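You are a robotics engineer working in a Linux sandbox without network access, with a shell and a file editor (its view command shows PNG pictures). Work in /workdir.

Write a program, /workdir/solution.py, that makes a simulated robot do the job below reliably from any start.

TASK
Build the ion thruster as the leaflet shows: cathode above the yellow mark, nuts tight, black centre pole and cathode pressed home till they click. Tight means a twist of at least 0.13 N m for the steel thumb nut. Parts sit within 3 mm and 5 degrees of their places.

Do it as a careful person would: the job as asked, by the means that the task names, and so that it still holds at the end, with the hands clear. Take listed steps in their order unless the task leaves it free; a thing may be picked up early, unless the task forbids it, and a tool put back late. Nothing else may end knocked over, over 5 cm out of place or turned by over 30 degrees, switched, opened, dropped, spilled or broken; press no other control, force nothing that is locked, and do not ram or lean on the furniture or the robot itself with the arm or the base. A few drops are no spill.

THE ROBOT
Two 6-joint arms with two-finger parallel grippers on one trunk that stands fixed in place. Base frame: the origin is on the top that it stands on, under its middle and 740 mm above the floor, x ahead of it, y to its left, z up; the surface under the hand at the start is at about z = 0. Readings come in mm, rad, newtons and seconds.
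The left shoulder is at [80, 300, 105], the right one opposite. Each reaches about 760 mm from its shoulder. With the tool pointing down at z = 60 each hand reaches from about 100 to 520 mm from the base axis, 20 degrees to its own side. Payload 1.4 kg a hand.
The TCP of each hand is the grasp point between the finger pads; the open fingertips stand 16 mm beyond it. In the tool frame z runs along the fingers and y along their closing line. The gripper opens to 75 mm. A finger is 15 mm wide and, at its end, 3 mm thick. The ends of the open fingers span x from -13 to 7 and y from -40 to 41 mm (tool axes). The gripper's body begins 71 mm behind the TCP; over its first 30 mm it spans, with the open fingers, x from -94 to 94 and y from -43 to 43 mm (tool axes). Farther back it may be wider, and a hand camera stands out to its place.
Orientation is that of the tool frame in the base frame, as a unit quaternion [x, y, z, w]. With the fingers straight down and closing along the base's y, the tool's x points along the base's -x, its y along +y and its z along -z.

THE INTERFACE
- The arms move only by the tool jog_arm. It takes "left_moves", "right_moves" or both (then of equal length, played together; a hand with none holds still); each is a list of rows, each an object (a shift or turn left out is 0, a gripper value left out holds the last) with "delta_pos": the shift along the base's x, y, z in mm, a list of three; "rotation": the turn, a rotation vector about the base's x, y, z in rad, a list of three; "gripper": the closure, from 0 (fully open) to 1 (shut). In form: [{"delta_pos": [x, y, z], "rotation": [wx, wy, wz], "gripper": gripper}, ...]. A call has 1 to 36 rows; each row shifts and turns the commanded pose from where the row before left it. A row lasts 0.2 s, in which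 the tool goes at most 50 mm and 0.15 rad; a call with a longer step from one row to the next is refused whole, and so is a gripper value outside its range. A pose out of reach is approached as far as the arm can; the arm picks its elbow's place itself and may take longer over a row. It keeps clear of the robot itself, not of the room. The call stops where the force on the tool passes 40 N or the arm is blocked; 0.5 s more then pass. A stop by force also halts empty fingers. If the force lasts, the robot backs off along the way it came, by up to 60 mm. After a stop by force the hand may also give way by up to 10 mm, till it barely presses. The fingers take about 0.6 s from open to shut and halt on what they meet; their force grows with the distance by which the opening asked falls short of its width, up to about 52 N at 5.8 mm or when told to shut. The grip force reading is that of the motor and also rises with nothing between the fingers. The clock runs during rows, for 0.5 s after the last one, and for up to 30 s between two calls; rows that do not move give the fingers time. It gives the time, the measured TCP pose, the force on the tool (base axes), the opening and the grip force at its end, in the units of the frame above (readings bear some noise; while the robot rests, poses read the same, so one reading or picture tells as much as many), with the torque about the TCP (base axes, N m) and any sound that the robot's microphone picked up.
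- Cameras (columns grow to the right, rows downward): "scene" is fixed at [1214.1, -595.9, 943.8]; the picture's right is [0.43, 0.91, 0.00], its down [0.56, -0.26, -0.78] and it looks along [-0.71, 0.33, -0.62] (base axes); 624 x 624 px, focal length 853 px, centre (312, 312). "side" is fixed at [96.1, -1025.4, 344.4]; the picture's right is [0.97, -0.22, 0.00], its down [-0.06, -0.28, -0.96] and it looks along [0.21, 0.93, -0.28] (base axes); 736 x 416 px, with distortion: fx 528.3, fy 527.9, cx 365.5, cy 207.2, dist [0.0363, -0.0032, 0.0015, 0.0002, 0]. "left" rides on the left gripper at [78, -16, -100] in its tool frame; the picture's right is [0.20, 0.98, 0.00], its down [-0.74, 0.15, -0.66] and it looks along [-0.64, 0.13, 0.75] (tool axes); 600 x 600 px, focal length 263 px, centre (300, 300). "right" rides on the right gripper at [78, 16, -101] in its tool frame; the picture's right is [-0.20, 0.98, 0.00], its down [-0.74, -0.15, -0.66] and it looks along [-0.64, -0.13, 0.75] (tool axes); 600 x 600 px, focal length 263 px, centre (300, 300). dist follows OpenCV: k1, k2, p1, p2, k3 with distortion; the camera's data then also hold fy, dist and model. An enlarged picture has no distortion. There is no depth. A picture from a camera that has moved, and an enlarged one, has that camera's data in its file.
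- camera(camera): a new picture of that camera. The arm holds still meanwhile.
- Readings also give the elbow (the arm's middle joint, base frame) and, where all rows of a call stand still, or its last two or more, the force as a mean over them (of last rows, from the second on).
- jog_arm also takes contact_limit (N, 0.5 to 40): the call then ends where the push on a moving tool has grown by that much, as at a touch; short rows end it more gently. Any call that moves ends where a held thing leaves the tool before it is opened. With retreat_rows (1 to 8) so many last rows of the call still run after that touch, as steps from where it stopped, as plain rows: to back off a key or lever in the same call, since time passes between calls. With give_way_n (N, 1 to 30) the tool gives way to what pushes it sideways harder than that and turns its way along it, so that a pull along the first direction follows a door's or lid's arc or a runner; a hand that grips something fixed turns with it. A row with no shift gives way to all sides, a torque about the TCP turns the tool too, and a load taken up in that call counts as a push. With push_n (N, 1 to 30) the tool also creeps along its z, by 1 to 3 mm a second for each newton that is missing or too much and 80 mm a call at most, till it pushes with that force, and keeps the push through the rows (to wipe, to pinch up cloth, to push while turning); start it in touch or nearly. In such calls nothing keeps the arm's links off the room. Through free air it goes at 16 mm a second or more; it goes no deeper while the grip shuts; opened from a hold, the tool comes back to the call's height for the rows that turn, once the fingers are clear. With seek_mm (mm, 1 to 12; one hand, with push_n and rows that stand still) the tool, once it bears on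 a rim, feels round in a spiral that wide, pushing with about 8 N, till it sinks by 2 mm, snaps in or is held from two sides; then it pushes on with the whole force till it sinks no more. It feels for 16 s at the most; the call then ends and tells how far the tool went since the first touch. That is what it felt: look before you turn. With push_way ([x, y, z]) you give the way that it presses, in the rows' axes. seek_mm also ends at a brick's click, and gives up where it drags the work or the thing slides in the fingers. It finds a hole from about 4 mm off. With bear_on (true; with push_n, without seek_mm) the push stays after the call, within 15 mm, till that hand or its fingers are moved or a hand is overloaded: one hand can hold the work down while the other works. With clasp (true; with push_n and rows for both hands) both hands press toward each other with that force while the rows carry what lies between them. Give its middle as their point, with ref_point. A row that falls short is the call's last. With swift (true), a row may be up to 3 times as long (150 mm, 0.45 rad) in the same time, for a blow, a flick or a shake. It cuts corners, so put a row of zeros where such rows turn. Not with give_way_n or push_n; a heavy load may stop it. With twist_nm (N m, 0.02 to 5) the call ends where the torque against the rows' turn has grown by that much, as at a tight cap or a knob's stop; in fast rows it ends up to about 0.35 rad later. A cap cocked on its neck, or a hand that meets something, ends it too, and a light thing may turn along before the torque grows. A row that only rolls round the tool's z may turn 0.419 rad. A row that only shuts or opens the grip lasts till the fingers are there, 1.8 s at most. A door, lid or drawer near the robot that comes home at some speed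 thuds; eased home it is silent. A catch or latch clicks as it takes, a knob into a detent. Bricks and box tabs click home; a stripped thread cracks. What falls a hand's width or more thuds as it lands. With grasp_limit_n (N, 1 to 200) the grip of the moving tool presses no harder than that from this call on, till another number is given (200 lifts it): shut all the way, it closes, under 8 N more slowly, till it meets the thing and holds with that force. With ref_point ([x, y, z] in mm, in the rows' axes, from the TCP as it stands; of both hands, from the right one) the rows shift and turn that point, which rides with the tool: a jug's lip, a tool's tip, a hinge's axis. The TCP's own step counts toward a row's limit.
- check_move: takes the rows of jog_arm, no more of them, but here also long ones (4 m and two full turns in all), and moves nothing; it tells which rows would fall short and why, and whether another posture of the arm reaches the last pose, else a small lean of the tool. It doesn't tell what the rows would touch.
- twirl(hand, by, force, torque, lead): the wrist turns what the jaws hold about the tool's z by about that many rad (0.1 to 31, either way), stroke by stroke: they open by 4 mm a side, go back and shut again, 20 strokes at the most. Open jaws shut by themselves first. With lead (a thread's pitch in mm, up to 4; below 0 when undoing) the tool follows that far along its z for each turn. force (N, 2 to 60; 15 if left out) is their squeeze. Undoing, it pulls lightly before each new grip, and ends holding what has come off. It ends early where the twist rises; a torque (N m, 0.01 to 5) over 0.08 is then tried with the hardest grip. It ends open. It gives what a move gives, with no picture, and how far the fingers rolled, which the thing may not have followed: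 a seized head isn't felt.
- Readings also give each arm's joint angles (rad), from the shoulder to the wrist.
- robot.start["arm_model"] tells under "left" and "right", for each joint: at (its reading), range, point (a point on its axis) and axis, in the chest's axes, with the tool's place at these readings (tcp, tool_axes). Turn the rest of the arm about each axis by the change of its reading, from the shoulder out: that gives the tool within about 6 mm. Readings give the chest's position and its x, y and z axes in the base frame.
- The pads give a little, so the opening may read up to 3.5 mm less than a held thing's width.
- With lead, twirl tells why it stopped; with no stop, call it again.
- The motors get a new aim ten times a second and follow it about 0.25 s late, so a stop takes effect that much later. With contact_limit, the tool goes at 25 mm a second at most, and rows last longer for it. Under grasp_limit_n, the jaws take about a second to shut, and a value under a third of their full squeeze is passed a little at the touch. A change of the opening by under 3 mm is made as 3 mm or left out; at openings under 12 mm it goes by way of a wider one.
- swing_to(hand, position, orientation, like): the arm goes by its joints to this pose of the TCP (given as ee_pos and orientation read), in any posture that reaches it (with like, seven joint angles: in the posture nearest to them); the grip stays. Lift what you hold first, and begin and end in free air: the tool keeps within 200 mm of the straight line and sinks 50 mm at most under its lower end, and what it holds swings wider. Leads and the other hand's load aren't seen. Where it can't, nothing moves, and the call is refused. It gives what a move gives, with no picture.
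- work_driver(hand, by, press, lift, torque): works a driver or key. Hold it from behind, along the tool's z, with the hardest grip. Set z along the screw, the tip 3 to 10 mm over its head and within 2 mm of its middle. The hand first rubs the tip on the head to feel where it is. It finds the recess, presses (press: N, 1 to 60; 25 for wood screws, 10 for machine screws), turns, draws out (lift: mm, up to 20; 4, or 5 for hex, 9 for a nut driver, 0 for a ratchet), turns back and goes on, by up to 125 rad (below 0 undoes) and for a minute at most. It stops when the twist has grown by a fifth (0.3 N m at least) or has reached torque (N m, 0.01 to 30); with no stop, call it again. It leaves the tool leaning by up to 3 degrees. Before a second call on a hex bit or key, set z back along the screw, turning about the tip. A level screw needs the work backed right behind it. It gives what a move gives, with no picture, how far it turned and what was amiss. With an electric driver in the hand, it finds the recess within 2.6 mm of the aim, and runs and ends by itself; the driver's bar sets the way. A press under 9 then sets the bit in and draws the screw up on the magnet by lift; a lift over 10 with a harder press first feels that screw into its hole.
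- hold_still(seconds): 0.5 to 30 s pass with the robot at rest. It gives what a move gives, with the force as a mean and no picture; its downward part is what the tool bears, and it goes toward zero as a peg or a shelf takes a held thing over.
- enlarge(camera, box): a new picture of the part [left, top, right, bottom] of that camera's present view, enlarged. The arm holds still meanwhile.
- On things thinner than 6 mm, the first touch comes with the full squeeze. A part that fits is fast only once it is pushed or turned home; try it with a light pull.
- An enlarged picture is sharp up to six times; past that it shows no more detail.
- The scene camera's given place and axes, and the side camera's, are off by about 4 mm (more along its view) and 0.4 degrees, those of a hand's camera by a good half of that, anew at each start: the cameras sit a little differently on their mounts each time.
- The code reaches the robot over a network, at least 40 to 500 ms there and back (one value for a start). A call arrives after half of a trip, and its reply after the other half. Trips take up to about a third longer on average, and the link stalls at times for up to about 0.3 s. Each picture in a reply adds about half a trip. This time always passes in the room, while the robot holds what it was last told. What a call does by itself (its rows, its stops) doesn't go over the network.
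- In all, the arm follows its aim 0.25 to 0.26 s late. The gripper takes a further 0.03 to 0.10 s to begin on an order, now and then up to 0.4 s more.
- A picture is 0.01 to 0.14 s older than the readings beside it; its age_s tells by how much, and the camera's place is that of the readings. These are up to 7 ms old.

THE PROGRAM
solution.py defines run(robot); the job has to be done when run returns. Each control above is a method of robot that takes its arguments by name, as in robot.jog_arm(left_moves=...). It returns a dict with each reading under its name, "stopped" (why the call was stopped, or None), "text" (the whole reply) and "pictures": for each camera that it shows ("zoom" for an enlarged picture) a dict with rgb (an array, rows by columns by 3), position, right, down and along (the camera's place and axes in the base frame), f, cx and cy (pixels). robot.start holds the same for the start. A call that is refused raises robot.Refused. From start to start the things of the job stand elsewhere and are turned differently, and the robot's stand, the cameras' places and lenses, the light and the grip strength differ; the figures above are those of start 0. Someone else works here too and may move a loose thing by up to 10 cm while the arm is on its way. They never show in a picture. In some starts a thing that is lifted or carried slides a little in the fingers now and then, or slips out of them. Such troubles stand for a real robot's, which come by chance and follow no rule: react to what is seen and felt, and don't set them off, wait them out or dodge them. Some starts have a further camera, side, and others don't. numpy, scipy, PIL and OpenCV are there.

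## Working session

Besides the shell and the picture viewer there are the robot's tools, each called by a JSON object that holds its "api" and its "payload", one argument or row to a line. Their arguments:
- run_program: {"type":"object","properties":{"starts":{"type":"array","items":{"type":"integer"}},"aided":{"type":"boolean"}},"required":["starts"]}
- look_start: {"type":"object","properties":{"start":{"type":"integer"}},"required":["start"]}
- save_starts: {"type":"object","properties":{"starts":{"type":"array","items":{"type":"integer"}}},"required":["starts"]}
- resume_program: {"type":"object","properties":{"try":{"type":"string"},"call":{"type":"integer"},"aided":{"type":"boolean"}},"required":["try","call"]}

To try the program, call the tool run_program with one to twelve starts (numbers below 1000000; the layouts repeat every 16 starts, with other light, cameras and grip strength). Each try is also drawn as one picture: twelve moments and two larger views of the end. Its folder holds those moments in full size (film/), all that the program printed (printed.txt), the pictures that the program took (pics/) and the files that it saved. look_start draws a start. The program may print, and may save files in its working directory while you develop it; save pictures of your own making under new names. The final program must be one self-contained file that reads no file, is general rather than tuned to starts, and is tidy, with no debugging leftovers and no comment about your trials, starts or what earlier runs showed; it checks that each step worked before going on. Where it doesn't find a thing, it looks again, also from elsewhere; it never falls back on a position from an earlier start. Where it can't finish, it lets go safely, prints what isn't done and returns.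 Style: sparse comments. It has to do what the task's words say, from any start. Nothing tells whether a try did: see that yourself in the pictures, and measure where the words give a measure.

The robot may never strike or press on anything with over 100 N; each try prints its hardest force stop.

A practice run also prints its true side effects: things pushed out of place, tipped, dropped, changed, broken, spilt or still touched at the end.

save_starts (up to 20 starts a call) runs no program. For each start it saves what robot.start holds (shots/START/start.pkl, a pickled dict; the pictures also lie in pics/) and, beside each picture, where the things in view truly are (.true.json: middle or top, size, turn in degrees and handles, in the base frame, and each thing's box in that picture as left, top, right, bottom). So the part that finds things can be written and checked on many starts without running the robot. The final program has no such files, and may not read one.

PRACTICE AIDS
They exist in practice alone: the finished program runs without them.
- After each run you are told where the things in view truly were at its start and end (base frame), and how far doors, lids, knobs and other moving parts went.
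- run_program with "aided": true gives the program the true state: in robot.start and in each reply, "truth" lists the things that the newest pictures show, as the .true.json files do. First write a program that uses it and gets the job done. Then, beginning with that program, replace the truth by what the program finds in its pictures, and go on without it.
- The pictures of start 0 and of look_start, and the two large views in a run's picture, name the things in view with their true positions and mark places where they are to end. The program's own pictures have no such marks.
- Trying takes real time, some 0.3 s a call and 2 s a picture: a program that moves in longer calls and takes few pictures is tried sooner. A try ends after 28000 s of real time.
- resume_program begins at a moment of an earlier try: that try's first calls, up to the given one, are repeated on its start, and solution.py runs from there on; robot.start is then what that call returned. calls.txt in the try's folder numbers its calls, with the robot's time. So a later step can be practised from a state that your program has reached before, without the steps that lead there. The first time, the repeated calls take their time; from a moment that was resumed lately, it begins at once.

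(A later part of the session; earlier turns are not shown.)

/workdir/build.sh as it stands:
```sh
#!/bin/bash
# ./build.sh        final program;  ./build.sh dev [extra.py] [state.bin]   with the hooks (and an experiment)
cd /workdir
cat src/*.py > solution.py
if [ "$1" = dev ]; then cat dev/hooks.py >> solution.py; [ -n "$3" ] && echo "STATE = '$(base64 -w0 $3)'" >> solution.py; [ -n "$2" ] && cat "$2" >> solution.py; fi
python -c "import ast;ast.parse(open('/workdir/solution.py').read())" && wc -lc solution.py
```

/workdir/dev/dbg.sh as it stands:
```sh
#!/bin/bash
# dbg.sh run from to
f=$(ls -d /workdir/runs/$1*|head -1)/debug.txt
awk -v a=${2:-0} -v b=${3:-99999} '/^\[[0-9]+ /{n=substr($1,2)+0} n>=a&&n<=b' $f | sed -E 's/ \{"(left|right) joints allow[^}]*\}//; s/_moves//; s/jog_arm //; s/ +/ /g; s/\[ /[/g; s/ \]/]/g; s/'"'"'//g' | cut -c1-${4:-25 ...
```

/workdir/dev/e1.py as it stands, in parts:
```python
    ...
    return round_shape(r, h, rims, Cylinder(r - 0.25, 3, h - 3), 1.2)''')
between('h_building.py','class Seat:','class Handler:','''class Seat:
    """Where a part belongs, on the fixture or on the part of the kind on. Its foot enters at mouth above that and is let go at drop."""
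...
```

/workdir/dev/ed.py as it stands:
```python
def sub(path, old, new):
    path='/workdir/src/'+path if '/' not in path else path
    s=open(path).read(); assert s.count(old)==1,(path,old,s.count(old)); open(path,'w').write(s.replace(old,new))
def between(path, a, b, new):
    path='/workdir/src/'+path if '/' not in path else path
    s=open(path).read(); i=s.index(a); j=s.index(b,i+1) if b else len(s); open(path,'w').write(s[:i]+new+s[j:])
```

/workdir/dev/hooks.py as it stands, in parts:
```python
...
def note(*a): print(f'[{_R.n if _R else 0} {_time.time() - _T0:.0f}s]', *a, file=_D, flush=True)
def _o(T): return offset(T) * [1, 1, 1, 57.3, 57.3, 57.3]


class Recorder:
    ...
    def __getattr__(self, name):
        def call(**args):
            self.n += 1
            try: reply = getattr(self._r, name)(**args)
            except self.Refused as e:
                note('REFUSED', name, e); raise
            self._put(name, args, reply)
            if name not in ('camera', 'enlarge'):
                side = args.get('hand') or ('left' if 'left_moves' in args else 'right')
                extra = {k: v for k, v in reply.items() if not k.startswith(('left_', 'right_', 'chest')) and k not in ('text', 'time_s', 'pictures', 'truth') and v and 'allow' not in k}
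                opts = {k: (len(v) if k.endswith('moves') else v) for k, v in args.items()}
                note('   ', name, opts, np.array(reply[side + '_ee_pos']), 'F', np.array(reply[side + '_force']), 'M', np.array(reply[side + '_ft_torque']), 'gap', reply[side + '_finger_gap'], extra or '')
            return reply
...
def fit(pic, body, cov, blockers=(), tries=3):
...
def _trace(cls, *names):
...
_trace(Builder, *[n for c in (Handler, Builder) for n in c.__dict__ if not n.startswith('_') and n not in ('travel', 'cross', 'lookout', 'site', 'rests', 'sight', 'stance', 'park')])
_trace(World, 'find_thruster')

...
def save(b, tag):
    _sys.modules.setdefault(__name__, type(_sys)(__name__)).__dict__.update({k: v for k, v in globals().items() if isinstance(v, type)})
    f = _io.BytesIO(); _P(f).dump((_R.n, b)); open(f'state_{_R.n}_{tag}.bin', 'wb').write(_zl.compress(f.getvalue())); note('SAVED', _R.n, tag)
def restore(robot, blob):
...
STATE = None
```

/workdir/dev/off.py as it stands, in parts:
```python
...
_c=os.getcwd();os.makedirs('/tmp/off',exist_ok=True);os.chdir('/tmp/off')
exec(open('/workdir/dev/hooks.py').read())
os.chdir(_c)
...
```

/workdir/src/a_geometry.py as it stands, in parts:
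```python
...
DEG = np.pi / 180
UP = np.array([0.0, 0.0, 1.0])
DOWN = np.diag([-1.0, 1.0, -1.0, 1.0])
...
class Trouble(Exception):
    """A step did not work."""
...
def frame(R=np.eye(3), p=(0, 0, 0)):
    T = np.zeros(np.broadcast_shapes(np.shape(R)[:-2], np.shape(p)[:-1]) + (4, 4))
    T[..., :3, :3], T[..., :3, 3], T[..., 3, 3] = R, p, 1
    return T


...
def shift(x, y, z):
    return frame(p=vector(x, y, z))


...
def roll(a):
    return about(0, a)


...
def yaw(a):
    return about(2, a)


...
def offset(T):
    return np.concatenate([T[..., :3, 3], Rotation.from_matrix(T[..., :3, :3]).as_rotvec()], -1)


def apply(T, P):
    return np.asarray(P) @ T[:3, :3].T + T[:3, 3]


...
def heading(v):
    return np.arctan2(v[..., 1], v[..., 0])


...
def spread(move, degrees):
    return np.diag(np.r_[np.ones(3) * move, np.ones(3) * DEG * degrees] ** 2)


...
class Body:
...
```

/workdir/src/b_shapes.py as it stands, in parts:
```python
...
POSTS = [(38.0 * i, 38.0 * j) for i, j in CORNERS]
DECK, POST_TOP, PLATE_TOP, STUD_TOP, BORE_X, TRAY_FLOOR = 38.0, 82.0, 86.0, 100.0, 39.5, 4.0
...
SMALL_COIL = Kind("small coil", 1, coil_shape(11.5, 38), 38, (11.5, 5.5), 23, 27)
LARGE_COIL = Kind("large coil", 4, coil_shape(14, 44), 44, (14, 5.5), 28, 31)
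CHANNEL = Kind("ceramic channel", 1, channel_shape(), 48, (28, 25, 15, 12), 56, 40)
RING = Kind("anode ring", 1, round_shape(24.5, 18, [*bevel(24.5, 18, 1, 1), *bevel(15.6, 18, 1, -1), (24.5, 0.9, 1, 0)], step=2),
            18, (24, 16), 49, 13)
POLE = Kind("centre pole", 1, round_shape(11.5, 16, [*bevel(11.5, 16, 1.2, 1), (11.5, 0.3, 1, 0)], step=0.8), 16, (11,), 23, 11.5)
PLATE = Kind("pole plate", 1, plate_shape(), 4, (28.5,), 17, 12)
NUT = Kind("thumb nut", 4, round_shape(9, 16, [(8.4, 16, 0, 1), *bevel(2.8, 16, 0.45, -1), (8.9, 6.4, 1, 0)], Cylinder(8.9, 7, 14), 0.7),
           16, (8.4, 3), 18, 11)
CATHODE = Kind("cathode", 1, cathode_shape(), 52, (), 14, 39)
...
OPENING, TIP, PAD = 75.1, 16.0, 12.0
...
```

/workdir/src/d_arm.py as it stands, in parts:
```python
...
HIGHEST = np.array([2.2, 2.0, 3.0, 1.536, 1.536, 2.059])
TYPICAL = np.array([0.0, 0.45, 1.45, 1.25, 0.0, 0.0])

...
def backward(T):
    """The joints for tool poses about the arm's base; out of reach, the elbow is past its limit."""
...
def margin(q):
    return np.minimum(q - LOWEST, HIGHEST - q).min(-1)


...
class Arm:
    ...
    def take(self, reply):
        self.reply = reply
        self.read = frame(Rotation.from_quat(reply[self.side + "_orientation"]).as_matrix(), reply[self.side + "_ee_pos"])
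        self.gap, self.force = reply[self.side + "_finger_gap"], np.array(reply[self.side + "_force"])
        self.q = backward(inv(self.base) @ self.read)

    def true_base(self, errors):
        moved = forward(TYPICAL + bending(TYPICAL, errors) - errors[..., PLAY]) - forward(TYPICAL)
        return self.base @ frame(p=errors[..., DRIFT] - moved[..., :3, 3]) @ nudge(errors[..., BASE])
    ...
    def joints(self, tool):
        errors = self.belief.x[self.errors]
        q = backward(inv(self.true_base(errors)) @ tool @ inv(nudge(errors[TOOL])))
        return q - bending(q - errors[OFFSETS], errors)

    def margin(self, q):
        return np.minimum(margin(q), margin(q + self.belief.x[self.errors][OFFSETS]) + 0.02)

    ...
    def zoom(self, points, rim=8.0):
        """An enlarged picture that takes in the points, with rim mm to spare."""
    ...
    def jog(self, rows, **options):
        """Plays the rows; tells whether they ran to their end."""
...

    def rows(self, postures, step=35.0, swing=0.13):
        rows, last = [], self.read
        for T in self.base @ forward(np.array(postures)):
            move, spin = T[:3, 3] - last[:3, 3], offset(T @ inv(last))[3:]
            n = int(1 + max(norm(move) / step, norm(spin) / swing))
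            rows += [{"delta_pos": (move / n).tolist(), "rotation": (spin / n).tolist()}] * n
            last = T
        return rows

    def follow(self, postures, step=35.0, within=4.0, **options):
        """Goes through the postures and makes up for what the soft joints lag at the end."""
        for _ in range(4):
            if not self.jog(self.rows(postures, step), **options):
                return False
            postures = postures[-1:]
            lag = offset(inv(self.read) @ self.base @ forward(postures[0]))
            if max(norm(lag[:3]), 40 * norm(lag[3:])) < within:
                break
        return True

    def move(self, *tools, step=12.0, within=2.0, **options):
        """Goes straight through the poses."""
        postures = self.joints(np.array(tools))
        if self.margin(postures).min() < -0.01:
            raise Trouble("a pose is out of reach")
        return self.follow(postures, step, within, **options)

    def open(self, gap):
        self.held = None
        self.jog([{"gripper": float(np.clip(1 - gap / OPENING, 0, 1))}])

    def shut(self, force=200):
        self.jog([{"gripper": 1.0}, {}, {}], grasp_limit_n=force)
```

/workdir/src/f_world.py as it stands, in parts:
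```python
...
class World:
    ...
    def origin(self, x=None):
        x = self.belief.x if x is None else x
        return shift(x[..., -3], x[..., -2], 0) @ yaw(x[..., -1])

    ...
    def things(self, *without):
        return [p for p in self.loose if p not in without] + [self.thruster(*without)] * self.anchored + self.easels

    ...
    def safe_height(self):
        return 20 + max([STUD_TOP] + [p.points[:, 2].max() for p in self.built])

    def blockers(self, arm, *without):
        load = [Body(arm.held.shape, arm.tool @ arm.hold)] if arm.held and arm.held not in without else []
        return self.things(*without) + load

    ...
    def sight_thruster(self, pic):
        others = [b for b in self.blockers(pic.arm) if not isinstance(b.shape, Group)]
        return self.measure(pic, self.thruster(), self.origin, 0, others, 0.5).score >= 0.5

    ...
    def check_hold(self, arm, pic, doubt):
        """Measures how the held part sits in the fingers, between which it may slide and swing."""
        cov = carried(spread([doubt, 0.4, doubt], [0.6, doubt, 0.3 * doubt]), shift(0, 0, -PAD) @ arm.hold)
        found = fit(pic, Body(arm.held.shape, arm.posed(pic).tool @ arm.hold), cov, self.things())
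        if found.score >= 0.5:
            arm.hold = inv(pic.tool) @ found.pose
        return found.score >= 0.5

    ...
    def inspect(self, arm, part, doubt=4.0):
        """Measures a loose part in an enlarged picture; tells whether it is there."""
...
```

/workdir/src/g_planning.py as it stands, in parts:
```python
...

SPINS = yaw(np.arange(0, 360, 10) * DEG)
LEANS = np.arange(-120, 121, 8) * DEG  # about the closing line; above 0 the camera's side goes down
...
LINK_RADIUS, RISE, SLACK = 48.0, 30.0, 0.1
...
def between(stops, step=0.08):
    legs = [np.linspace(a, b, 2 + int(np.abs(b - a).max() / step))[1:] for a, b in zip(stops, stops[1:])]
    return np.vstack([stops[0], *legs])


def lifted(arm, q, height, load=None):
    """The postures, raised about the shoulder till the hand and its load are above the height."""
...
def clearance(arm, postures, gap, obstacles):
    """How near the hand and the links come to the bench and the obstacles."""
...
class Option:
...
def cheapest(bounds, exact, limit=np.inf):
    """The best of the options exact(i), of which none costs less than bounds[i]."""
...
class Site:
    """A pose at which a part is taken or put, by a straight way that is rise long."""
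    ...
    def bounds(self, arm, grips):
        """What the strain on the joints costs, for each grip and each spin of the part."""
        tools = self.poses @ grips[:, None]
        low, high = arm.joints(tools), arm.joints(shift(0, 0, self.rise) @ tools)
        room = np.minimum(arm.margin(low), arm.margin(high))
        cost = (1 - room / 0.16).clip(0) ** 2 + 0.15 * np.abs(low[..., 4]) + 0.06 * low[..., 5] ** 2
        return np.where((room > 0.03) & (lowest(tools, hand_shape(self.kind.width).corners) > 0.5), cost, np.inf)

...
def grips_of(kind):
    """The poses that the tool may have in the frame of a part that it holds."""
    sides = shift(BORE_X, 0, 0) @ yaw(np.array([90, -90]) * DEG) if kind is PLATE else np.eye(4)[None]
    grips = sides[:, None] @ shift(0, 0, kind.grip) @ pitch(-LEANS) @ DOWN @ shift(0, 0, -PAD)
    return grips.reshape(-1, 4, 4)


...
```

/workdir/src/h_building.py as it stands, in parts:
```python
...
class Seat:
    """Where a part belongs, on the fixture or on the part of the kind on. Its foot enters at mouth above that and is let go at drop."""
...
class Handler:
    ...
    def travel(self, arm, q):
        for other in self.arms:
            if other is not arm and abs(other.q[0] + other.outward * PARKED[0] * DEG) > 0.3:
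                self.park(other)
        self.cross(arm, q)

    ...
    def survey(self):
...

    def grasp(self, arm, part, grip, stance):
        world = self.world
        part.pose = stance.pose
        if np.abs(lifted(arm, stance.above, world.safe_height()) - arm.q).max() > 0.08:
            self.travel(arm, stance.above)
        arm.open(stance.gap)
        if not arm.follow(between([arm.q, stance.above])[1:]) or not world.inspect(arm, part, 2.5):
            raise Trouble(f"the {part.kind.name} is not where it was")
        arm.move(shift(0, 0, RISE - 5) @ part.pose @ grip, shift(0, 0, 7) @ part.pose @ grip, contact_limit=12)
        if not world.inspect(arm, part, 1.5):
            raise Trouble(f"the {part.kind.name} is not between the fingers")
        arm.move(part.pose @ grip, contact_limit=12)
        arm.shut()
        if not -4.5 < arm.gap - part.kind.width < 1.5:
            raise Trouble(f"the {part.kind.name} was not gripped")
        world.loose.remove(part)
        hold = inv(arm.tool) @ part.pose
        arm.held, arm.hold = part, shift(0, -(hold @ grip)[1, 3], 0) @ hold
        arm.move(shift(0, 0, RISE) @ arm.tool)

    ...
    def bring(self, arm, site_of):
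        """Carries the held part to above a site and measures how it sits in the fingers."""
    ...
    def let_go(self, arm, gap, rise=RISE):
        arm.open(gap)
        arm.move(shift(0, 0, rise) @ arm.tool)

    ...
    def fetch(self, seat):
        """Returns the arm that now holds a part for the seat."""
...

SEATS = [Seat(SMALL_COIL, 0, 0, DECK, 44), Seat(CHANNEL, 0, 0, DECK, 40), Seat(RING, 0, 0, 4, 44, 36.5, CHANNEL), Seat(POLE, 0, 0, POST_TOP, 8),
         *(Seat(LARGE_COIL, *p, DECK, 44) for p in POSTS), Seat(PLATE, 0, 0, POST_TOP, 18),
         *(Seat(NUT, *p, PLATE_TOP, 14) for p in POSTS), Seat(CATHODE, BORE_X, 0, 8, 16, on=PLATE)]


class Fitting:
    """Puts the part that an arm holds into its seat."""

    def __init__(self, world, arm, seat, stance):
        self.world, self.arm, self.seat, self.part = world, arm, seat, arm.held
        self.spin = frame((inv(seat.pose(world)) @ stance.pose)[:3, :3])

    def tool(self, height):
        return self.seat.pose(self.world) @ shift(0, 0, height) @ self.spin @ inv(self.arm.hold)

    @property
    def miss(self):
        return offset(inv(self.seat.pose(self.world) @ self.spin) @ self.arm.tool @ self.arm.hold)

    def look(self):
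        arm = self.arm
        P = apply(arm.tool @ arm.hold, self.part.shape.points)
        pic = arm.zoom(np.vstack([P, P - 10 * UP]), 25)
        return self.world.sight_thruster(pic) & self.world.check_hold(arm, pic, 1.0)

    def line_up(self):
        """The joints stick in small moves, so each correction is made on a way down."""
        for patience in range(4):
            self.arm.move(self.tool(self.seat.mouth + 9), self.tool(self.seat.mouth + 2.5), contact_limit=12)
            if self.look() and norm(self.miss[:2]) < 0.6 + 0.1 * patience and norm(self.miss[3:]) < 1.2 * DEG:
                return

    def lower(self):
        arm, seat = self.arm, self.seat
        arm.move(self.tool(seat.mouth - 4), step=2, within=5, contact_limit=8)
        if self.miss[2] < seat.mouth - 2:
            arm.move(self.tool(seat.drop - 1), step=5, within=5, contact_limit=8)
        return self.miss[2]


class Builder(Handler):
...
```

```bash
cd /workdir && dev/dbg.sh 017 0 500 200 | grep -vE "fit sight|right: 1\}"| sed -E 's/fit look check_hold thumb nut/  hold/'
```

```text
[352 391s] start [-0.39 0.01 15.6 0.14 -0.15 0.] [0.41 0.46 1.24 1.38 -0. 0.42]
[353 393s] {right: 3, contact_limit: 8} [385.1 -136.6 121.6] F [0.9 0. 1.1] M [-0.02 0.01 0.] gap 16.8 
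[354 395s] {right: 3, contact_limit: 8} [386.6 -138.2 113.4] F [-1.8 -1.1 -1.3] M [-0.05 -0.12 0.] gap 16.8 {stopped: "stopped in row 3 (right hand): the force on the tool changed by as much as was as
[354 395s] LOWER 3.273754772654449
[355 396s]   hold 0.87/125 [-0.11 -0.1 -0.07 -0.38 0.78 -0.] at [387.2 -142.4 88.4] f=1128
[355 396s] low [2.3 -0.78 2.31 -0.26 0.28 -0.18] [0.41 0.46 1.29 1.32 0. 0.42]
[356 398s] {right: 4, push_n: 4, push_way: [0, 0, -1]} [386.3 -137.7 113.3] F [-0.8 -0.8 0.9] M [-0.11 0.07 0.01] gap 16.8 
[357 398s]   hold 0.87/125 [-0.11 -0.03 0.08 -0.15 0.26 -0.] at [387.3 -142.3 88.3] f=1128
[357 398s] pushed [2.34 -0.53 2.09 -0.29 0.28 -0.14] [0.41 0.46 1.3 1.32 0. 0.42]
[357 398s] margins [(-180, -0.56), (-150, -1.02), (-120, -0.43), (-90, 0.13), (-60, 0.25), (-30, 0.23), (0, 0.21), (30, 0.2), (60, 0.2), (90, 0.21), (120, 0.22), (150, 0.0), (180, -0.56)]
[358 403s] {right: 14, twist_nm: 0.2} [387. -139.4 114.7] F [2.6 0.8 3.6] M [-0.23 0.22 0.03] gap 16.8 
[359 404s]   hold 0.81/125 [-0.13 0.03 0.19 -0.2 0.27 -0.] at [385.6 -142.5 89.9] f=1128
[359 404s] s0 [0.65 0.06 3.67 0.13 0.32 0.25] [0.35 0.31 1.5 1.26 0.02 1.4]
[361 408s] {right: 26} [382.7 -137.3 112.9] F [2. 0.5 0.8] M [0. 0.01 -0.01] gap 25.8 
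[362 409s] {right: 3, grasp_limit_n: 200} [383.3 -137.5 113.1] F [-1.3 -1.1 -0.4] M [0. -0.01 -0.01] gap 16.5 
[363 410s]   hold 0.80/122 [2.3 -0.1 0.7 -0.17 -0.27 -0.01] at [386. -141.6 90.1] f=1128
[363 410s] back [0.79 -0.69 3.8 -0.31 0.57 -0.47] [0.52 0.45 1.32 1.32 -0.02 -0.52]
[364 420s] {right: 26, twist_nm: 0.2} [385.8 -136.7 113.9] F [2.2 -1. 2.9] M [-0.02 0.03 0.03] gap 16.5 
[365 421s]   hold 0.84/120 [-0.42 0.01 0.14 -0.07 1.29 0.02] at [385.3 -142.4 89.8] f=1128
[365 421s] turned [0.57 0.17 3.44 -0.09 0.3 0.55] [0.36 0.31 1.5 1.26 0.04 1.4]
[367 426s] {right: 26} [381.9 -139.7 113.9] F [1.1 0.6 0.6] M [0.01 0. 0.] gap 26.7 
[368 428s] {right: 3, grasp_limit_n: 200} [382.3 -140. 113.8] F [0.5 0.6 -0.4] M [-0.08 -0.03 -0.01] gap 16.8 
[369 428s]   hold 0.82/119 [2.68 -0.05 -0.63 -0.3 -0.14 -0.01] at [385.7 -141.9 90.2] f=1128
[369 428s] back [0.51 -0.62 4.2 -0.23 0.84 -0.19] [0.51 0.43 1.34 1.31 -0.04 -0.53]
[370 439s] {right: 26, twist_nm: 0.2} [384. -133.6 114.3] F [2.2 -0.4 3.4] M [-0.2 0.18 0.03] gap 16.8 
[371 440s]   hold 0.82/117 [-0.07 0.04 -0.06 0.16 1.18 0.03] at [385.5 -142.2 89.4] f=1144
[371 440s] turned [0.64 -0.07 3.27 0.12 0.38 0.1] [0.38 0.3 1.52 1.25 0.05 1.43]
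[373 445s] {right: 26} [382.1 -139.7 114.6] F [-1.5 -1.2 -0.9] M [0. -0.01 -0.02] gap 25.8 
[374 447s] {right: 3, grasp_limit_n: 200} [382.3 -139.5 115.1] F [2.6 0.4 1.4] M [0. 0.03 -0.03] gap 16.8 
[375 448s]   hold 0.85/120 [-0.43 0.05 -1.73 0.11 -0.28 0.] at [386.1 -141.4 89.6] f=1144
[375 448s] back [0.99 -0.72 3.57 -0.08 0.18 -0.26] [0.5 0.41 1.36 1.29 -0.05 -0.54]
[376 457s] {right: 26, twist_nm: 0.2} [384. -134.1 115.5] F [2.3 -0.2 5.1] M [-0.23 0.25 0.04] gap 16.8 
[377 458s]   hold 0.86/118 [-0.29 -0.04 -0.02 -0.34 0.62 -0.] at [385.6 -142.1 89.1] f=1144
[377 458s] turned [0.64 0.04 2.71 0.19 0.21 0.6] [0.38 0.29 1.52 1.24 0.06 1.42]
[379 463s] {right: 26} [381. -141.8 114.1] F [2.1 0.4 -0.5] M [0.03 -0.03 0.] gap 25.8 
[380 465s] {right: 3, grasp_limit_n: 200} [381.3 -141.8 114.2] F [0.5 0.5 -0.2] M [-0.03 -0.11 -0.01] gap 16.8 
[381 466s]   hold 0.84/116 [2.77 -0.11 0.56 -0. -0.12 -0.01] at [386. -141.3 89.3] f=1144
[381 466s] back [1. -0.63 3.11 -0.16 0.29 -0.24] [0.49 0.39 1.38 1.27 -0.06 -0.54]
[382 477s] {right: 26, twist_nm: 0.2} [383. -131.8 115.] F [3.6 0.4 1.7] M [-0.2 0.33 0.05] gap 16.8 
[383 478s]   hold 0.80/116 [-0.39 0.06 0.27 0.12 0.87 0.03] at [385.6 -142.2 88.9] f=1161
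[383 478s] turned [0.72 -0.19 2.53 -0.06 0.23 0.39] [0.39 0.29 1.52 1.25 0.07 1.44]
[385 484s] {right: 26} [381. -142.3 114.2] F [2.3 0.6 0.4] M [-0.01 0. -0.02] gap 25.8 
[386 486s] {right: 3, grasp_limit_n: 200} [380.9 -142.7 113.9] F [0. -0.1 -0.4] M [-0.03 -0.01 0.] gap 16.8 
[387 487s]   hold 0.85/116 [1. -0.04 -0.07 -0.23 -0.39 -0.02] at [385.7 -141.4 89.2] f=1161
[387 487s] back [0.76 -0.66 3.05 -0.02 0.5 -0.25] [0.49 0.39 1.39 1.27 -0.06 -0.55]
[388 496s] {right: 26, twist_nm: 0.2} [382.7 -131.6 114.6] F [0.3 -0.5 0.] M [-0.18 0.14 0.06] gap 16.8 
[389 497s]   hold 0.87/116 [-0.29 -0.05 0.12 -0.12 1.25 0.02] at [385.5 -142.2 88.7] f=1161
[389 497s] turned [0.88 -0. 2.36 -0.06 0.31 0.31] [0.4 0.29 1.53 1.24 0.09 1.45]
[391 502s] {right: 26} [379.2 -143.3 113.5] F [-1.8 -0.5 -0.6] M [0.01 -0.01 -0.01] gap 25.8 
[392 504s] {right: 3, grasp_limit_n: 200} [380.5 -143.8 114.1] F [-1.4 -0.4 -0.2] M [-0.01 0. -0.04] gap 16.8 
[393 505s]   hold 0.91/116 [1.35 0.08 -0.9 0.44 -0.41 0.02] at [385.9 -141.2 88.7] f=1161
[393 505s] back [0.96 -0.84 2.45 -0.13 0.39 -0.06] [0.49 0.36 1.42 1.24 -0.07 -0.55]
[394 514s] {right: 26, twist_nm: 0.2} [381.5 -129.7 114.8] F [4.9 1. 3.5] M [-0.2 0.34 0.03] gap 16.8 
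[395 515s]   hold 0.80/112 [0.02 -0.13 0.21 -0.75 0.73 -0.03] at [385.6 -142.2 88.3] f=1161
[395 515s] turned [0.72 0.13 1.83 0.16 0.11 0.39] [0.41 0.28 1.54 1.23 0.09 1.46]
[395 515s] SAVED 395 turning
```

```bash
cd /workdir && cat > dev/exp5.py <<'E'
def run(robot):
    try:
        b = restore(robot, STATE); w = b.world; seat = SEATS[len(w.built)]
        arm = next(a for a in b.arms if a.held); part = arm.held
        grip = shift(0, 0, NUT.grip) @ DOWN @ shift(0, 0, -PAD)
        a0 = heading((inv(seat.pose(w)) @ arm.tool @ inv(grip))[:, 0]) + 60 * DEG
        def pose(a, h): return seat.pose(w) @ shift(0, 0, h) @ yaw(a0 + a * DEG)
        def stroke(p, q, h, **k):
            n = 2 + int(abs(p - q) / 7)
            return arm.follow(arm.joints(np.array([pose(a, h) @ grip for a in np.linspace(p, q, n)[1:]])), within=10, **k)
        def where(): return heading((inv(pose(0, 0)) @ arm.tool @ inv(grip))[:, 0]) / DEG
        def look(t):
            pic = arm.zoom(apply(pose(0, 0), NUT.shape.points), 25); w.sight_thruster(pic)
            f = fit(pic, Body(NUT.shape, pose(0, h)), spread([.2, .2, 1.5], .2), w.things())
            note(t, f'{f.score:.2f}', _o(inv(pose(0, 0)) @ f.pose)[:3], 'tool', _o(inv(pose(where(), 0) @ grip) @ arm.tool), f'at {where():.0f}')
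        h = 1.0; at = -60; tight = False
        for k in range(8):
            arm.open(26); stroke(at, 100, h); arm.shut(); look('back')
            done = stroke(100, -80, h, twist_nm=0.15); at = where(); look('turned')
            if not done:
                note(arm.reply['stopped'])
                break
        save(b, 'snug')
        for t in (0.15, 0.2, 0.3, 0.45, 0.7, 1.0):
            arm.open(26); stroke(at, 60, h); arm.shut(); a = where()
            done = stroke(60, -20, h, twist_nm=t); at = where(); note('TWIST', t, done, a - at)
            r = robot_hold(arm); look('tight')
    except Exception:
        note(_tb.format_exc()); print(_tb.format_exc()[-300:])
def robot_hold(arm):
    arm.take(arm.robot.hold_still(seconds=0.5))
E
./build.sh dev dev/exp5.py runs/017_start0/state_395_turning.bin
```

```text
   1694 1630334 solution.py
```

{"api": "resume_program", "payload": {
  "try": "017_start0",
  "call": 395
}}

```text
start 0: the program ran to its end; ended at 758 s after 84 calls; force stops 0; side effects: ion nut3 is still touched; picture: runs/018_start0/film.png
truly, at the start (base frame, mm): small coil middle [337.0, 168.0, 23.0], turned -63.0 degrees; ceramic channel middle [196.0, -317.0, 28.0], turned -86.0 degrees; anode ring middle [332.0, -302.0, 13.0], turned -86.0 degrees; large coil middle [303.0, 235.0, 26.0], turned -63.0 degrees; large coil middle [371.0, 101.0, 26.0], turned -63.0 degrees; large coil middle [386.0, 237.0, 26.0], turned -63.0 degrees; large coil middle [422.0, 166.0, 26.0], turned -63.0 degrees; pole plate middle [322.0, -426.0, 16.0], turned -86.0 degrees; steel thumb nut middle [232.0, 203.0, 12.0], turned -63.0 degrees; steel thumb nut middle [256.0, 156.0, 12.0], turned -63.0 degrees; steel thumb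 nut middle [279.0, 110.0, 12.0], turned -63.0 degrees; steel thumb nut middle [302.0, 63.0, 12.0], turned -63.0 degrees; centre pole middle [198.0, -399.0, 12.0], turned -86.0 degrees; hollow cathode middle [299.0, -542.0, 8.0], turned -25.0 degrees; black kit tray middle [337.0, 168.0, 6.0], turned -63.0 degrees; blue kit tray middle [269.0, -384.0, 6.0], turned -86.0 degrees
truly, at the end (base frame, mm): small coil middle [347.0, -105.0, 57.0], turned -92.0 degrees; ceramic channel middle [347.0, -105.0, 62.0], turned 115.0 degrees; anode ring middle [346.0, -106.0, 51.0], turned -55.0 degrees; large coil middle [309.0, -67.0, 60.0], turned -102.0 degrees; large coil middle [385.0, -143.0, 60.0], turned -123.0 degrees; large coil middle [309.0, -144.0, 60.0], turned -155.0 degrees; large coil middle [384.0, -67.0, 60.0], turned -83.0 degrees; pole plate middle [347.0, -105.0, 94.0], turned -89.0 degrees; steel thumb nut middle [232.0, 203.0, 12.0], turned -63.0 degrees; steel thumb nut middle [256.0, 156.0, 12.0], turned -63.0 degrees; steel thumb nut middle [279.0, 110.0, 12.0], turned -63.0 degrees; steel thumb nut middle [386.0, -143.0, 94.0], turned -114.0 degrees; centre pole middle [347.0, -105.0, 90.0], turned -6.0 degrees; hollow cathode middle [299.0, -542.0, 8.0], turned -25.0 degrees; leaflet middle [668.0, -69.0, 133.0], turned -89.0 degrees; blue kit tray middle [269.0, -384.0, 6.0], turned -86.0 degrees
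```

```bash
cd /workdir && dev/dbg.sh 018 0 500 330 | grep -vE "fit |right: 1\}|grasp_limit|\{right: [0-9]+\}"| sed -E 's/\{right: //; s/gap [0-9.]+//; s/\{stopped: .stopped in/STOP/' | cut -c1-210
```

```text
[399 112s] back 0.78 [0.56 0.55 3.03] tool [-0.79 -0.78 -1.71 0.24 0.69 -0.] at 100
[400 121s] 26, twist_nm: 0.15} [386.8 -139.2 112.6] F [2.5 0.3 2.7] M [-0.16 0.16 0.03]  
[401 122s] turned 0.79 [0.54 -0.36 2.18] tool [0.05 0.64 -1.27 -0.63 -0.79 -0.] at -80
[405 129s] back 0.84 [0.64 0.56 2.65] tool [-0.33 -0.83 -0.77 0.07 0.68 -0.] at 99
[406 138s] 26, twist_nm: 0.15} [387.3 -139.9 111.9] F [2.7 0.4 2.8] M [-0.12 0.12 0.03]  
[407 139s] turned 0.76 [0.44 -0.21 2.03] tool [0.47 0.82 -0.67 -0.26 -0.41 -0.] at -80
[411 146s] back 0.80 [0.62 0.65 2.05] tool [0.7 -0.87 -2.45 0.14 0.29 -0.] at 99
[412 155s] 26, twist_nm: 0.15} [386.6 -138.6 112.8] F [2.4 1.8 1.9] M [-0.13 0.01 0.04]  
[413 156s] turned 0.84 [0.52 -0.14 1.45] tool [1.87 0.45 -1.54 -0.83 0.15 0.] at -79
[417 164s] back 0.82 [0.62 0.64 1.76] tool [2.76 -1.03 0.48 0.33 0.17 -0.] at 100
[418 175s] 26, twist_nm: 0.15} [386.3 -137.6 111.5] F [1.1 1.9 -1.8] M [0.06 -0.15 0.03]  
[419 176s] turned 0.85 [0.48 -0.19 1.27] tool [3.37 0.18 0.27 -0.4 0.07 0.] at -79
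[423 184s] back 0.80 [0.6 0.66 1.31] tool [1.59 -1.05 -0.27 0.53 0.02 -0.] at 99
[424 195s] 26, twist_nm: 0.15} [386.3 -137.9 112.] F [3.9 2.9 0.] M [-0.11 0.23 0.05]  
[425 196s] turned 0.82 [0.48 -0.24 0.76] tool [2.54 0.44 -0.26 -0.77 -0.17 -0.] at -79
[429 205s] back 0.84 [0.65 0.64 0.85] tool [1.79 -0.79 -1.91 0.34 0.02 -0.] at 100
[430 216s] 26, twist_nm: 0.15} [386.8 -138.3 113.1] F [4.5 0.7 2.7] M [-0.11 0.33 0.03]  
[431 217s] turned 0.84 [0.48 -0.26 0.14] tool [1.86 0.49 -1.73 -0.92 0.02 0.] at -80
[435 225s] back 0.87 [0.59 0.7 0.44] tool [2.05 -0.87 0.73 0.07 -0.09 0.] at 100
[436 235s] 26, twist_nm: 0.15} [386.4 -138.2 111.2] F [2.8 0.7 0.1] M [-0.07 0.03 0.02]  
[437 236s] turned 0.84 [0.35 -0.29 -0.05] tool [2.5 0.56 0.55 -0.54 -0.18 -0.] at -79
[441 244s] back 0.85 [0.64 0.72 0.03] tool [1.68 -1.07 -1.91 0.36 0.01 -0.] at 100
[442 253s] 26, twist_nm: 0.15} [385.2 -137.9 111.4] F [-2.1 0. 0.2] M [-0.14 -0.07 -0.04]  {stopped: stopped in row 20 (right hand): the torque grew by the amount asked; the commanded pose is now the measured o
[443 254s] turned 0.81 [0.37 -0.44 -0.61] tool [1.61 -0.12 -1.02 -0.39 -0.46 -0.] at -33
[443 254s] stopped in row 20 (right hand): the torque grew by the amount asked; the commanded pose is now the measured one
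[443 254s] SAVED 443 snug
[447 263s] 12, twist_nm: 0.15} [384.3 -137.3 111.6] F [0.4 2.7 2.8] M [-0.04 -0.11 -0.1]  {stopped: stopped in row 2 (right hand): the torque grew by the amount asked; the commanded pose is now the measured one
[447 263s] TWIST 0.15 False 2.714126617309546
[448 265s] hold_still {seconds: 0.5} [384.1 -137. 111.5] F [0. 0.9 1.] M [0.01 -0.05 -0.08]  
[449 266s] tight 0.80 [0.71 0.08 -0.07] tool [0.34 -0.72 -1.75 0.29 -0.06 0.] at 58
[453 274s] 12, twist_nm: 0.2} [384.3 -137. 110.6] F [0. 0.9 1.3] M [-0.1 -0.19 -0.07]  {stopped: stopped in row 3 (right hand): the torque grew by the amount asked; the commanded pose is now the measured one, s
[453 274s] TWIST 0.2 False 5.682193098394272
[454 276s] hold_still {seconds: 0.5} [384.2 -136.9 110.5] F [0.7 0.9 1.3] M [0.05 -0.03 -0.04]  
[455 277s] tight 0.82 [0.74 0.24 -0.25] tool [-0.02 -0.55 -1.02 0.09 0.43 -0.] at 55
[459 284s] 12, twist_nm: 0.3} [384.7 -137.9 110.2] F [-1.3 -0.9 0.3] M [0.11 -0.03 -0.01]  {stopped: stopped in row 4 (right hand): the torque grew by the amount asked; the commanded pose is now the measured on
[459 284s] TWIST 0.3 False 15.736253546620219
[460 286s] hold_still {seconds: 0.5} [384.7 -137.9 110.2] F [-0.7 -0.9 0.] M [-0.02 0.12 -0.02]  
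[461 287s] tight 0.79 [0.66 0.12 -0.44] tool [0.1 -0.49 -0.32 0.09 0.39 -0.] at 45
[465 303s] 12, twist_nm: 0.45} [386.8 -139.1 110.9] F [1.6 0.2 1.2] M [0.03 -0.02 0.31]  
[465 303s] TWIST 0.45 True 77.85240747540688
[466 305s] hold_still {seconds: 0.5} [386.8 -139.1 110.8] F [1.5 1.2 2.2] M [0.07 -0.06 0.19]  
[467 306s] tight 0.80 [0.43 -0.07 -0.35] tool [-0.1 0.14 -1.04 -0.09 -0.09 -0.] at -18
[471 322s] 12, twist_nm: 0.7} [386.2 -139. 110.6] F [1.2 0.7 2.1] M [-0.02 -0.09 0.29]  
[471 322s] TWIST 0.7 True 75.96593093130431
[472 325s] hold_still {seconds: 0.5} [386.2 -139. 110.5] F [0.5 -0.1 1.1] M [0.03 -0.07 0.24]  
[473 326s] tight 0.80 [0.3 -0.18 -0.26] tool [0.5 0.11 -0.74 -0.16 0.16 0.] at -17
[477 339s] 12, twist_nm: 1.0} [386.6 -139. 110.2] F [-0.4 -0.2 0.7] M [0.15 -0.14 0.3]  
[477 339s] TWIST 1.0 True 76.08521781987228
[478 342s] hold_still {seconds: 0.5} [386.6 -138.9 110.2] F [-0.9 -0.6 0.5] M [0.13 -0.11 0.19]  
[479 343s] tight 0.86 [0.36 -0.12 -0.33] tool [0.12 0.32 -0.41 0.28 -0. 0.] at -17
```

```bash
cd /workdir/dev && cat > e3.py <<'E'
from ed import *
sub('d_arm.py','''            if not self.jog(self.rows(postures, step), **options):''','''            if not self.jog(self.rows(postures, step, 0.3 if options.get("swift") else 0.13), **options):''')
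sub('d_arm.py','def rows(self, postures, step=35.0, swing=0.13):','def rows(self, postures, step, swing):')
sub('d_arm.py','''    def shut(self, force=200):
        self.jog([{"gripper": 1.0}, {}, {}], grasp_limit_n=force)''','''    def shut(self):
        self.jog([{"gripper": 1.0}], grasp_limit_n=SQUEEZE)''')
sub('d_arm.py','TYPICAL = ','SQUEEZE = 50\nTYPICAL = ')
sub('d_arm.py','''        self.q = backward(inv(self.base) @ self.read)

    def true_base''','''        self.q = backward(inv(self.base) @ self.read)
        self.twist, self.heard = reply[self.side + "_ft_torque"][2], reply.get("heard") or ""

    def true_base''')
between('h_building.py','SEATS = [',None,'''SEATS = [Seat(SMALL_COIL, 0, 0, DECK, 44), Seat(CHANNEL, 0, 0, DECK, 40), Seat(RING, 0, 0, 4, 44, 36.5, CHANNEL), Seat(POLE, 0, 0, POST_TOP, 8),
         *(Seat(LARGE_COIL, *p, DECK, 44) for p in POSTS), Seat(PLATE, 0, 0, POST_TOP, 18),
         *(Seat(NUT, *p, PLATE_TOP, 14, 5) for p in POSTS), Seat(CATHODE, BORE_X, 0, 8, 16, on=PLATE)]
TIGHT, TWIST = 0.13, 0.2


class Fitting:
    """Puts the part that an arm holds into its seat."""

    def __init__(self, world, arm, seat, stance):
        self.world, self.arm, self.seat, self.part = world, arm, seat, arm.held
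        self.spin = frame((inv(seat.pose(world)) @ stance.pose)[:3, :3])

    def tool(self, height):
        return self.seat.pose(self.world) @ shift(0, 0, height) @ self.spin @ inv(self.arm.hold)

    @property
    def miss(self):
        return offset(inv(self.seat.pose(self.world) @ self.spin) @ self.arm.tool @ self.arm.hold)

    def look(self):
        arm = self.arm
        P = apply(arm.tool @ arm.hold, self.part.shape.points)
        pic = arm.zoom(np.vstack([P, P - 10 * UP]), 25)
        return self.world.sight_thruster(pic) & self.world.check_hold(arm, pic, 1.0)

    def line_up(self):
        """The joints stick in small moves, so each correction is made on a way down."""
        for patience in range(5):
            self.arm.move(self.tool(self.seat.mouth + 9), self.tool(self.seat.mouth + 2.5), contact_limit=12)
            if self.look() and norm(self.miss[:2]) < 0.7 + 0.1 * patience and norm(self.miss[3:]) < 1.2 * DEG:
                return

    def insert(self):
        arm, seat = self.arm, self.seat
        for _ in range(3):
            self.line_up()
            arm.move(self.tool(seat.mouth - 4), step=2, within=5, contact_limit=8)
            if self.miss[2] < seat.mouth - 2.5:
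                arm.move(self.tool(seat.drop - 0.5), step=5, within=5, contact_limit=8)
                return
        raise Trouble(f"the {seat.kind.name} does not go in")

    def press(self):
        for force in (12, 22, 30):
            self.arm.jog([{}] * 8, push_n=force, push_way=[0, 0, -1])
            if self.arm.heard:
                return
        raise Trouble(f"the {self.seat.kind.name} did not click")


def longest_run(good):
    """The indices of the longest stretch of a ring of flags that are all set."""
    ring = np.roll(np.arange(len(good)), -np.argmin(good))
    return max((run[1:] for run in np.split(ring, np.nonzero(~good[ring])[0][1:])), key=len)


class Wrench:
    """The arm and grip that turn a nut farthest in one stroke."""
    GAP, HEIGHT = NUT.width + 8, 2.0

    def __init__(self, world, arms, seat, nut):
        self.world, self.seat = world, seat
        site = Site(world, NUT, seat.pose(world) @ shift(0, 0, self.HEIGHT), 25, (4.0,), [nut])
        choices = [(arm, grip, abs(lean)) for arm in arms for grip, lean in zip(grips_of(NUT), LEANS) if abs(lean) < 50 * DEG]
        postures = [arm.joints(site.poses @ grip) for arm, grip, _ in choices]
        reached = [choice[0].margin(q) > 0.07 for choice, q in zip(choices, postures)]

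        def cost(i, good):
            return 24 / max(len(longest_run(good)) - 1, 0.01) + choices[i][2]

        def exact(i, limit):
            arm, grip, _ = choices[i]
            good = np.array([ok and clearance(arm, q[None], self.GAP, site.obstacles) > 1.5 for ok, q in zip(reached[i], postures[i])])
            run = longest_run(good)
            entry = site.stance(arm, grip, np.where(np.isin(np.arange(len(good)), run), site.bounds(arm, grip[None])[0], np.inf))
            return entry and Option(cost(i, good), arm=arm, grip=grip, run=run, entry=entry)

        best = cheapest(np.array([cost(i, good) for i, good in enumerate(reached)]), exact, 10)
        if not best:
            raise Trouble("a nut can't be turned")
        self.arm, self.grip, self.entry = best.arm, best.grip, best.entry
        self.end = best.run[0] * SPIN
        self.start = self.end + (len(best.run) - 1) * SPIN

    def turn_of(self, tool):
        middle = (self.start + self.end) / 2
        return middle + heading((inv(self.seat.pose(self.world) @ yaw(middle)) @ tool @ inv(self.grip))[:, 0])

    def swing(self, to, sink=0.0, **options):
        """Turns the hand about the stud; tells how far it went."""
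        start = self.turn_of(self.arm.tool)
        share = np.linspace(0, 1, 2 + int(abs(to - start) / 0.28))[1:]
        turns = shift(0, 0, self.HEIGHT - sink * share) @ yaw(start + (to - start) * share)
        self.arm.move(*(self.seat.pose(self.world) @ turns @ self.grip), **options)
        return start - self.turn_of(self.arm.tool)

    def stroke(self, length=np.inf, swift=True):
        """Turns the nut on; tells how far, and whether the twist rose."""
        arm = self.arm
        end = max(self.end, self.start - length)
        self.swing(self.start, swift=True)
        arm.shut()
        if abs(arm.gap - NUT.width + 1) > 3:
            raise Trouble("the nut is not between the fingers")
        turned = self.swing(end, 1.2, within=np.inf, twist_nm=TWIST, swift=swift)
        hard = "torque grew" in (arm.reply["stopped"] or "") or arm.twist > TIGHT + 0.05
        arm.open(self.GAP)
        return turned, hard


class Builder(Handler):
    def examine(self, arm, seat, part):
        """Measures how high above its seat the part sits; None if it isn't seen there."""
        world = self.world
        pic = arm.zoom(Body(part.shape, seat.pose(world)).points, 30)
        world.sight_thruster(pic)
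        found = fit(pic, Body(part.shape, world.origin() @ part.pose), spread([0.5, 0.5, 2], 0.5), world.blockers(arm, part))
        if found.score < 0.5:
            return None
        part.pose = inv(world.origin()) @ found.pose
        return (inv(seat.pose(world)) @ found.pose)[2, 3]

    def mount(self, seat):
        world = self.world
        arm = self.fetch(seat)
        part, stance = arm.held, self.bring(arm, lambda: seat.site(world))
        arm.follow(between([arm.q, stance.above])[1:])
        fitting = Fitting(world, arm, seat, stance)
        fitting.insert()
        if seat.kind in (POLE, CATHODE):
            fitting.press()
        self.let_go(arm, stance.gap)
        part.pose = inv(world.origin()) @ seat.pose(world) @ shift(0, 0, 4 * (seat.kind is NUT))
        world.built.append(part)
        self.examine(arm, seat, part)
        if seat.kind is NUT:
            self.tighten(seat, part)

    def tighten(self, seat, nut):
        wrench = Wrench(self.world, self.arms, seat, nut)
        arm, entry = wrench.arm, wrench.entry
        self.descend(arm, entry)
        self.examine(arm, seat, nut)
        arm.move(shift(0, 0, 10) @ entry.tool, entry.tool, contact_limit=10)
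        total, tight = 0.0, False
        while not tight and total < 10 * 2 * np.pi:
            turned, hard = wrench.stroke()
            total += max(turned, 1.0)
            nut.pose = nut.pose @ shift(0, 0, -min(0.12 * turned, nut.pose[2, 3] - PLATE_TOP))
            if hard:
                tight = wrench.stroke(0.8, False)[1]
        wrench.swing(wrench.turn_of(entry.tool), swift=True)
        arm.move(shift(0, 0, 25) @ arm.tool)
        self.examine(arm, seat, nut)
''')
sub('g_planning.py','SPINS = yaw(np.arange(0, 360, 10) * DEG)','SPIN = 10 * DEG\nSPINS = yaw(np.arange(36) * SPIN)')
between('h_building.py','    def grasp(','        arm.move(shift(0, 0, RISE - 5)','''    def descend(self, arm, stance):
        """Brings the open hand to above the stance."""
        if np.abs(lifted(arm, stance.above, self.world.safe_height()) - arm.q).max() > 0.08:
            self.travel(arm, stance.above)
        arm.open(stance.gap)
        if not arm.follow(between([arm.q, stance.above])[1:]):
            raise Trouble("the arm was stopped on its way down")

    def grasp(self, arm, part, grip, stance):
        world = self.world
        part.pose = stance.pose
        self.descend(arm, stance)
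        if not world.inspect(arm, part, 2.5):
            raise Trouble(f"the {part.kind.name} is not where it was")
''')
E
python e3.py && cd .. && python - <<'E'
import re
s=open('/workdir/dev/hooks.py').read()
s=s.replace("_trace(World, 'find_thruster')","_trace(World, 'find_thruster'); _trace(Wrench, 'stroke'); _trace(Fitting, 'press', 'insert')\n_look0 = Fitting.look\ndef _look(self):\n    r = _look0(self); note('MISS', r, self.miss * [1, 1, 1, 57, 57, 57]); return r\nFitting.look = _look")
s=s.replace("'gap', reply[side + '_finger_gap'], extra","'gap', reply[side + '_finger_gap'], reply[side + '_grasp_force'], extra")
s=s.replace("opts = {k:","if 'stopped' in extra: extra['stopped'] = extra['stopped'].replace('; the commanded pose is now the measured one', '').replace('stopped in ', '')[:90]\n                opts = {k:")
open('/workdir/dev/hooks.py','w').write(s)
E
cat > dev/exp4.py <<'E'
def run(robot):
    try:
        if STATE: b = restore(robot, STATE)
        else:
            b = Builder(Recorder(robot)); b.survey(); save(b, 'survey')
        w = b.world
        for seat in SEATS[len(w.built):]:
            for k in range(3):
                try: b.mount(seat); break
                except Trouble:
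                    if any(a.held for a in b.arms) or k == 2: raise
            save(b, 'built')
    except Exception:
        note(_tb.format_exc()); print(_tb.format_exc()[-300:])
E
ls runs/016_start0/*.bin; ./build.sh dev dev/exp4.py runs/016_start0/state_331_built.bin
```

```text
runs/016_start0/state_122_built.bin
runs/016_start0/state_143_built.bin
runs/016_start0/state_170_built.bin
runs/016_start0/state_199_built.bin
runs/016_start0/state_233_built.bin
runs/016_start0/state_261_built.bin
runs/016_start0/state_306_built.bin
runs/016_start0/state_331_built.bin
runs/016_start0/state_352_lined.bin
runs/016_start0/state_64_survey.bin
runs/016_start0/state_93_built.bin
   1794 1621618 solution.py
```

{"api": "resume_program", "payload": {
  "try": "016_start0",
  "call": 331
}}

```text
start 0: the program ran to its end; ended at 1234 s after 443 calls; force stops 0; side effects: ion cathode is still touched; picture: runs/019_start0/film.png
truly, at the start (base frame, mm): small coil middle [337.0, 168.0, 23.0], turned -63.0 degrees; ceramic channel middle [196.0, -317.0, 28.0], turned -86.0 degrees; anode ring middle [332.0, -302.0, 13.0], turned -86.0 degrees; large coil middle [303.0, 235.0, 26.0], turned -63.0 degrees; large coil middle [371.0, 101.0, 26.0], turned -63.0 degrees; large coil middle [386.0, 237.0, 26.0], turned -63.0 degrees; large coil middle [422.0, 166.0, 26.0], turned -63.0 degrees; pole plate middle [322.0, -426.0, 16.0], turned -86.0 degrees; steel thumb nut middle [232.0, 203.0, 12.0], turned -63.0 degrees; steel thumb nut middle [256.0, 156.0, 12.0], turned -63.0 degrees; steel thumb nut middle [279.0, 110.0, 12.0], turned -63.0 degrees; steel thumb nut middle [302.0, 63.0, 12.0], turned -63.0 degrees; centre pole middle [198.0,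 -399.0, 12.0], turned -86.0 degrees; hollow cathode middle [299.0, -542.0, 8.0], turned -25.0 degrees; black kit tray middle [337.0, 168.0, 6.0], turned -63.0 degrees; blue kit tray middle [269.0, -384.0, 6.0], turned -86.0 degrees
truly, at the end (base frame, mm): small coil middle [347.0, -105.0, 57.0], turned -92.0 degrees; ceramic channel middle [347.0, -105.0, 62.0], turned 115.0 degrees; anode ring middle [346.0, -106.0, 51.0], turned -55.0 degrees; large coil middle [309.0, -67.0, 60.0], turned -102.0 degrees; large coil middle [385.0, -143.0, 60.0], turned -123.0 degrees; large coil middle [309.0, -144.0, 60.0], turned -155.0 degrees; large coil middle [384.0, -67.0, 60.0], turned -83.0 degrees; pole plate middle [347.0, -105.0, 94.0], turned -89.0 degrees; steel thumb nut middle [310.0, -144.0, 94.0], turned -116.0 degrees; steel thumb nut middle [309.0, -68.0, 94.0], turned -105.0 degrees; steel thumb nut middle [385.0, -67.0, 94.0], turned -111.0 degrees; steel thumb nut middle [386.0, -143.0, 94.0], turned -114.0 degrees; centre pole middle [347.0, -105.0, 90.0], turned -6.0 degrees; hollow cathode middle [348.0, -145.0, 117.0], turned 175.0 degrees; blue kit tray middle [269.0, -384.0, 6.0], turned -86.0 degrees; leaflet middle [668.0, -69.0, 133.0], turned -89.0 degrees
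3, in mount
    fitting.press()
    ~~~~~~~~~~~~~^^
  File "solution.py", line 1737, in g
    try: r = f(self, *a, **k)
             ~^^^^^^^^^^^^^^^
  File "solution.py", line 1550, in press
    raise Trouble(f"the {self.seat.kind.name} did not click")
<run_path>.Trouble: the cathode did not click
```

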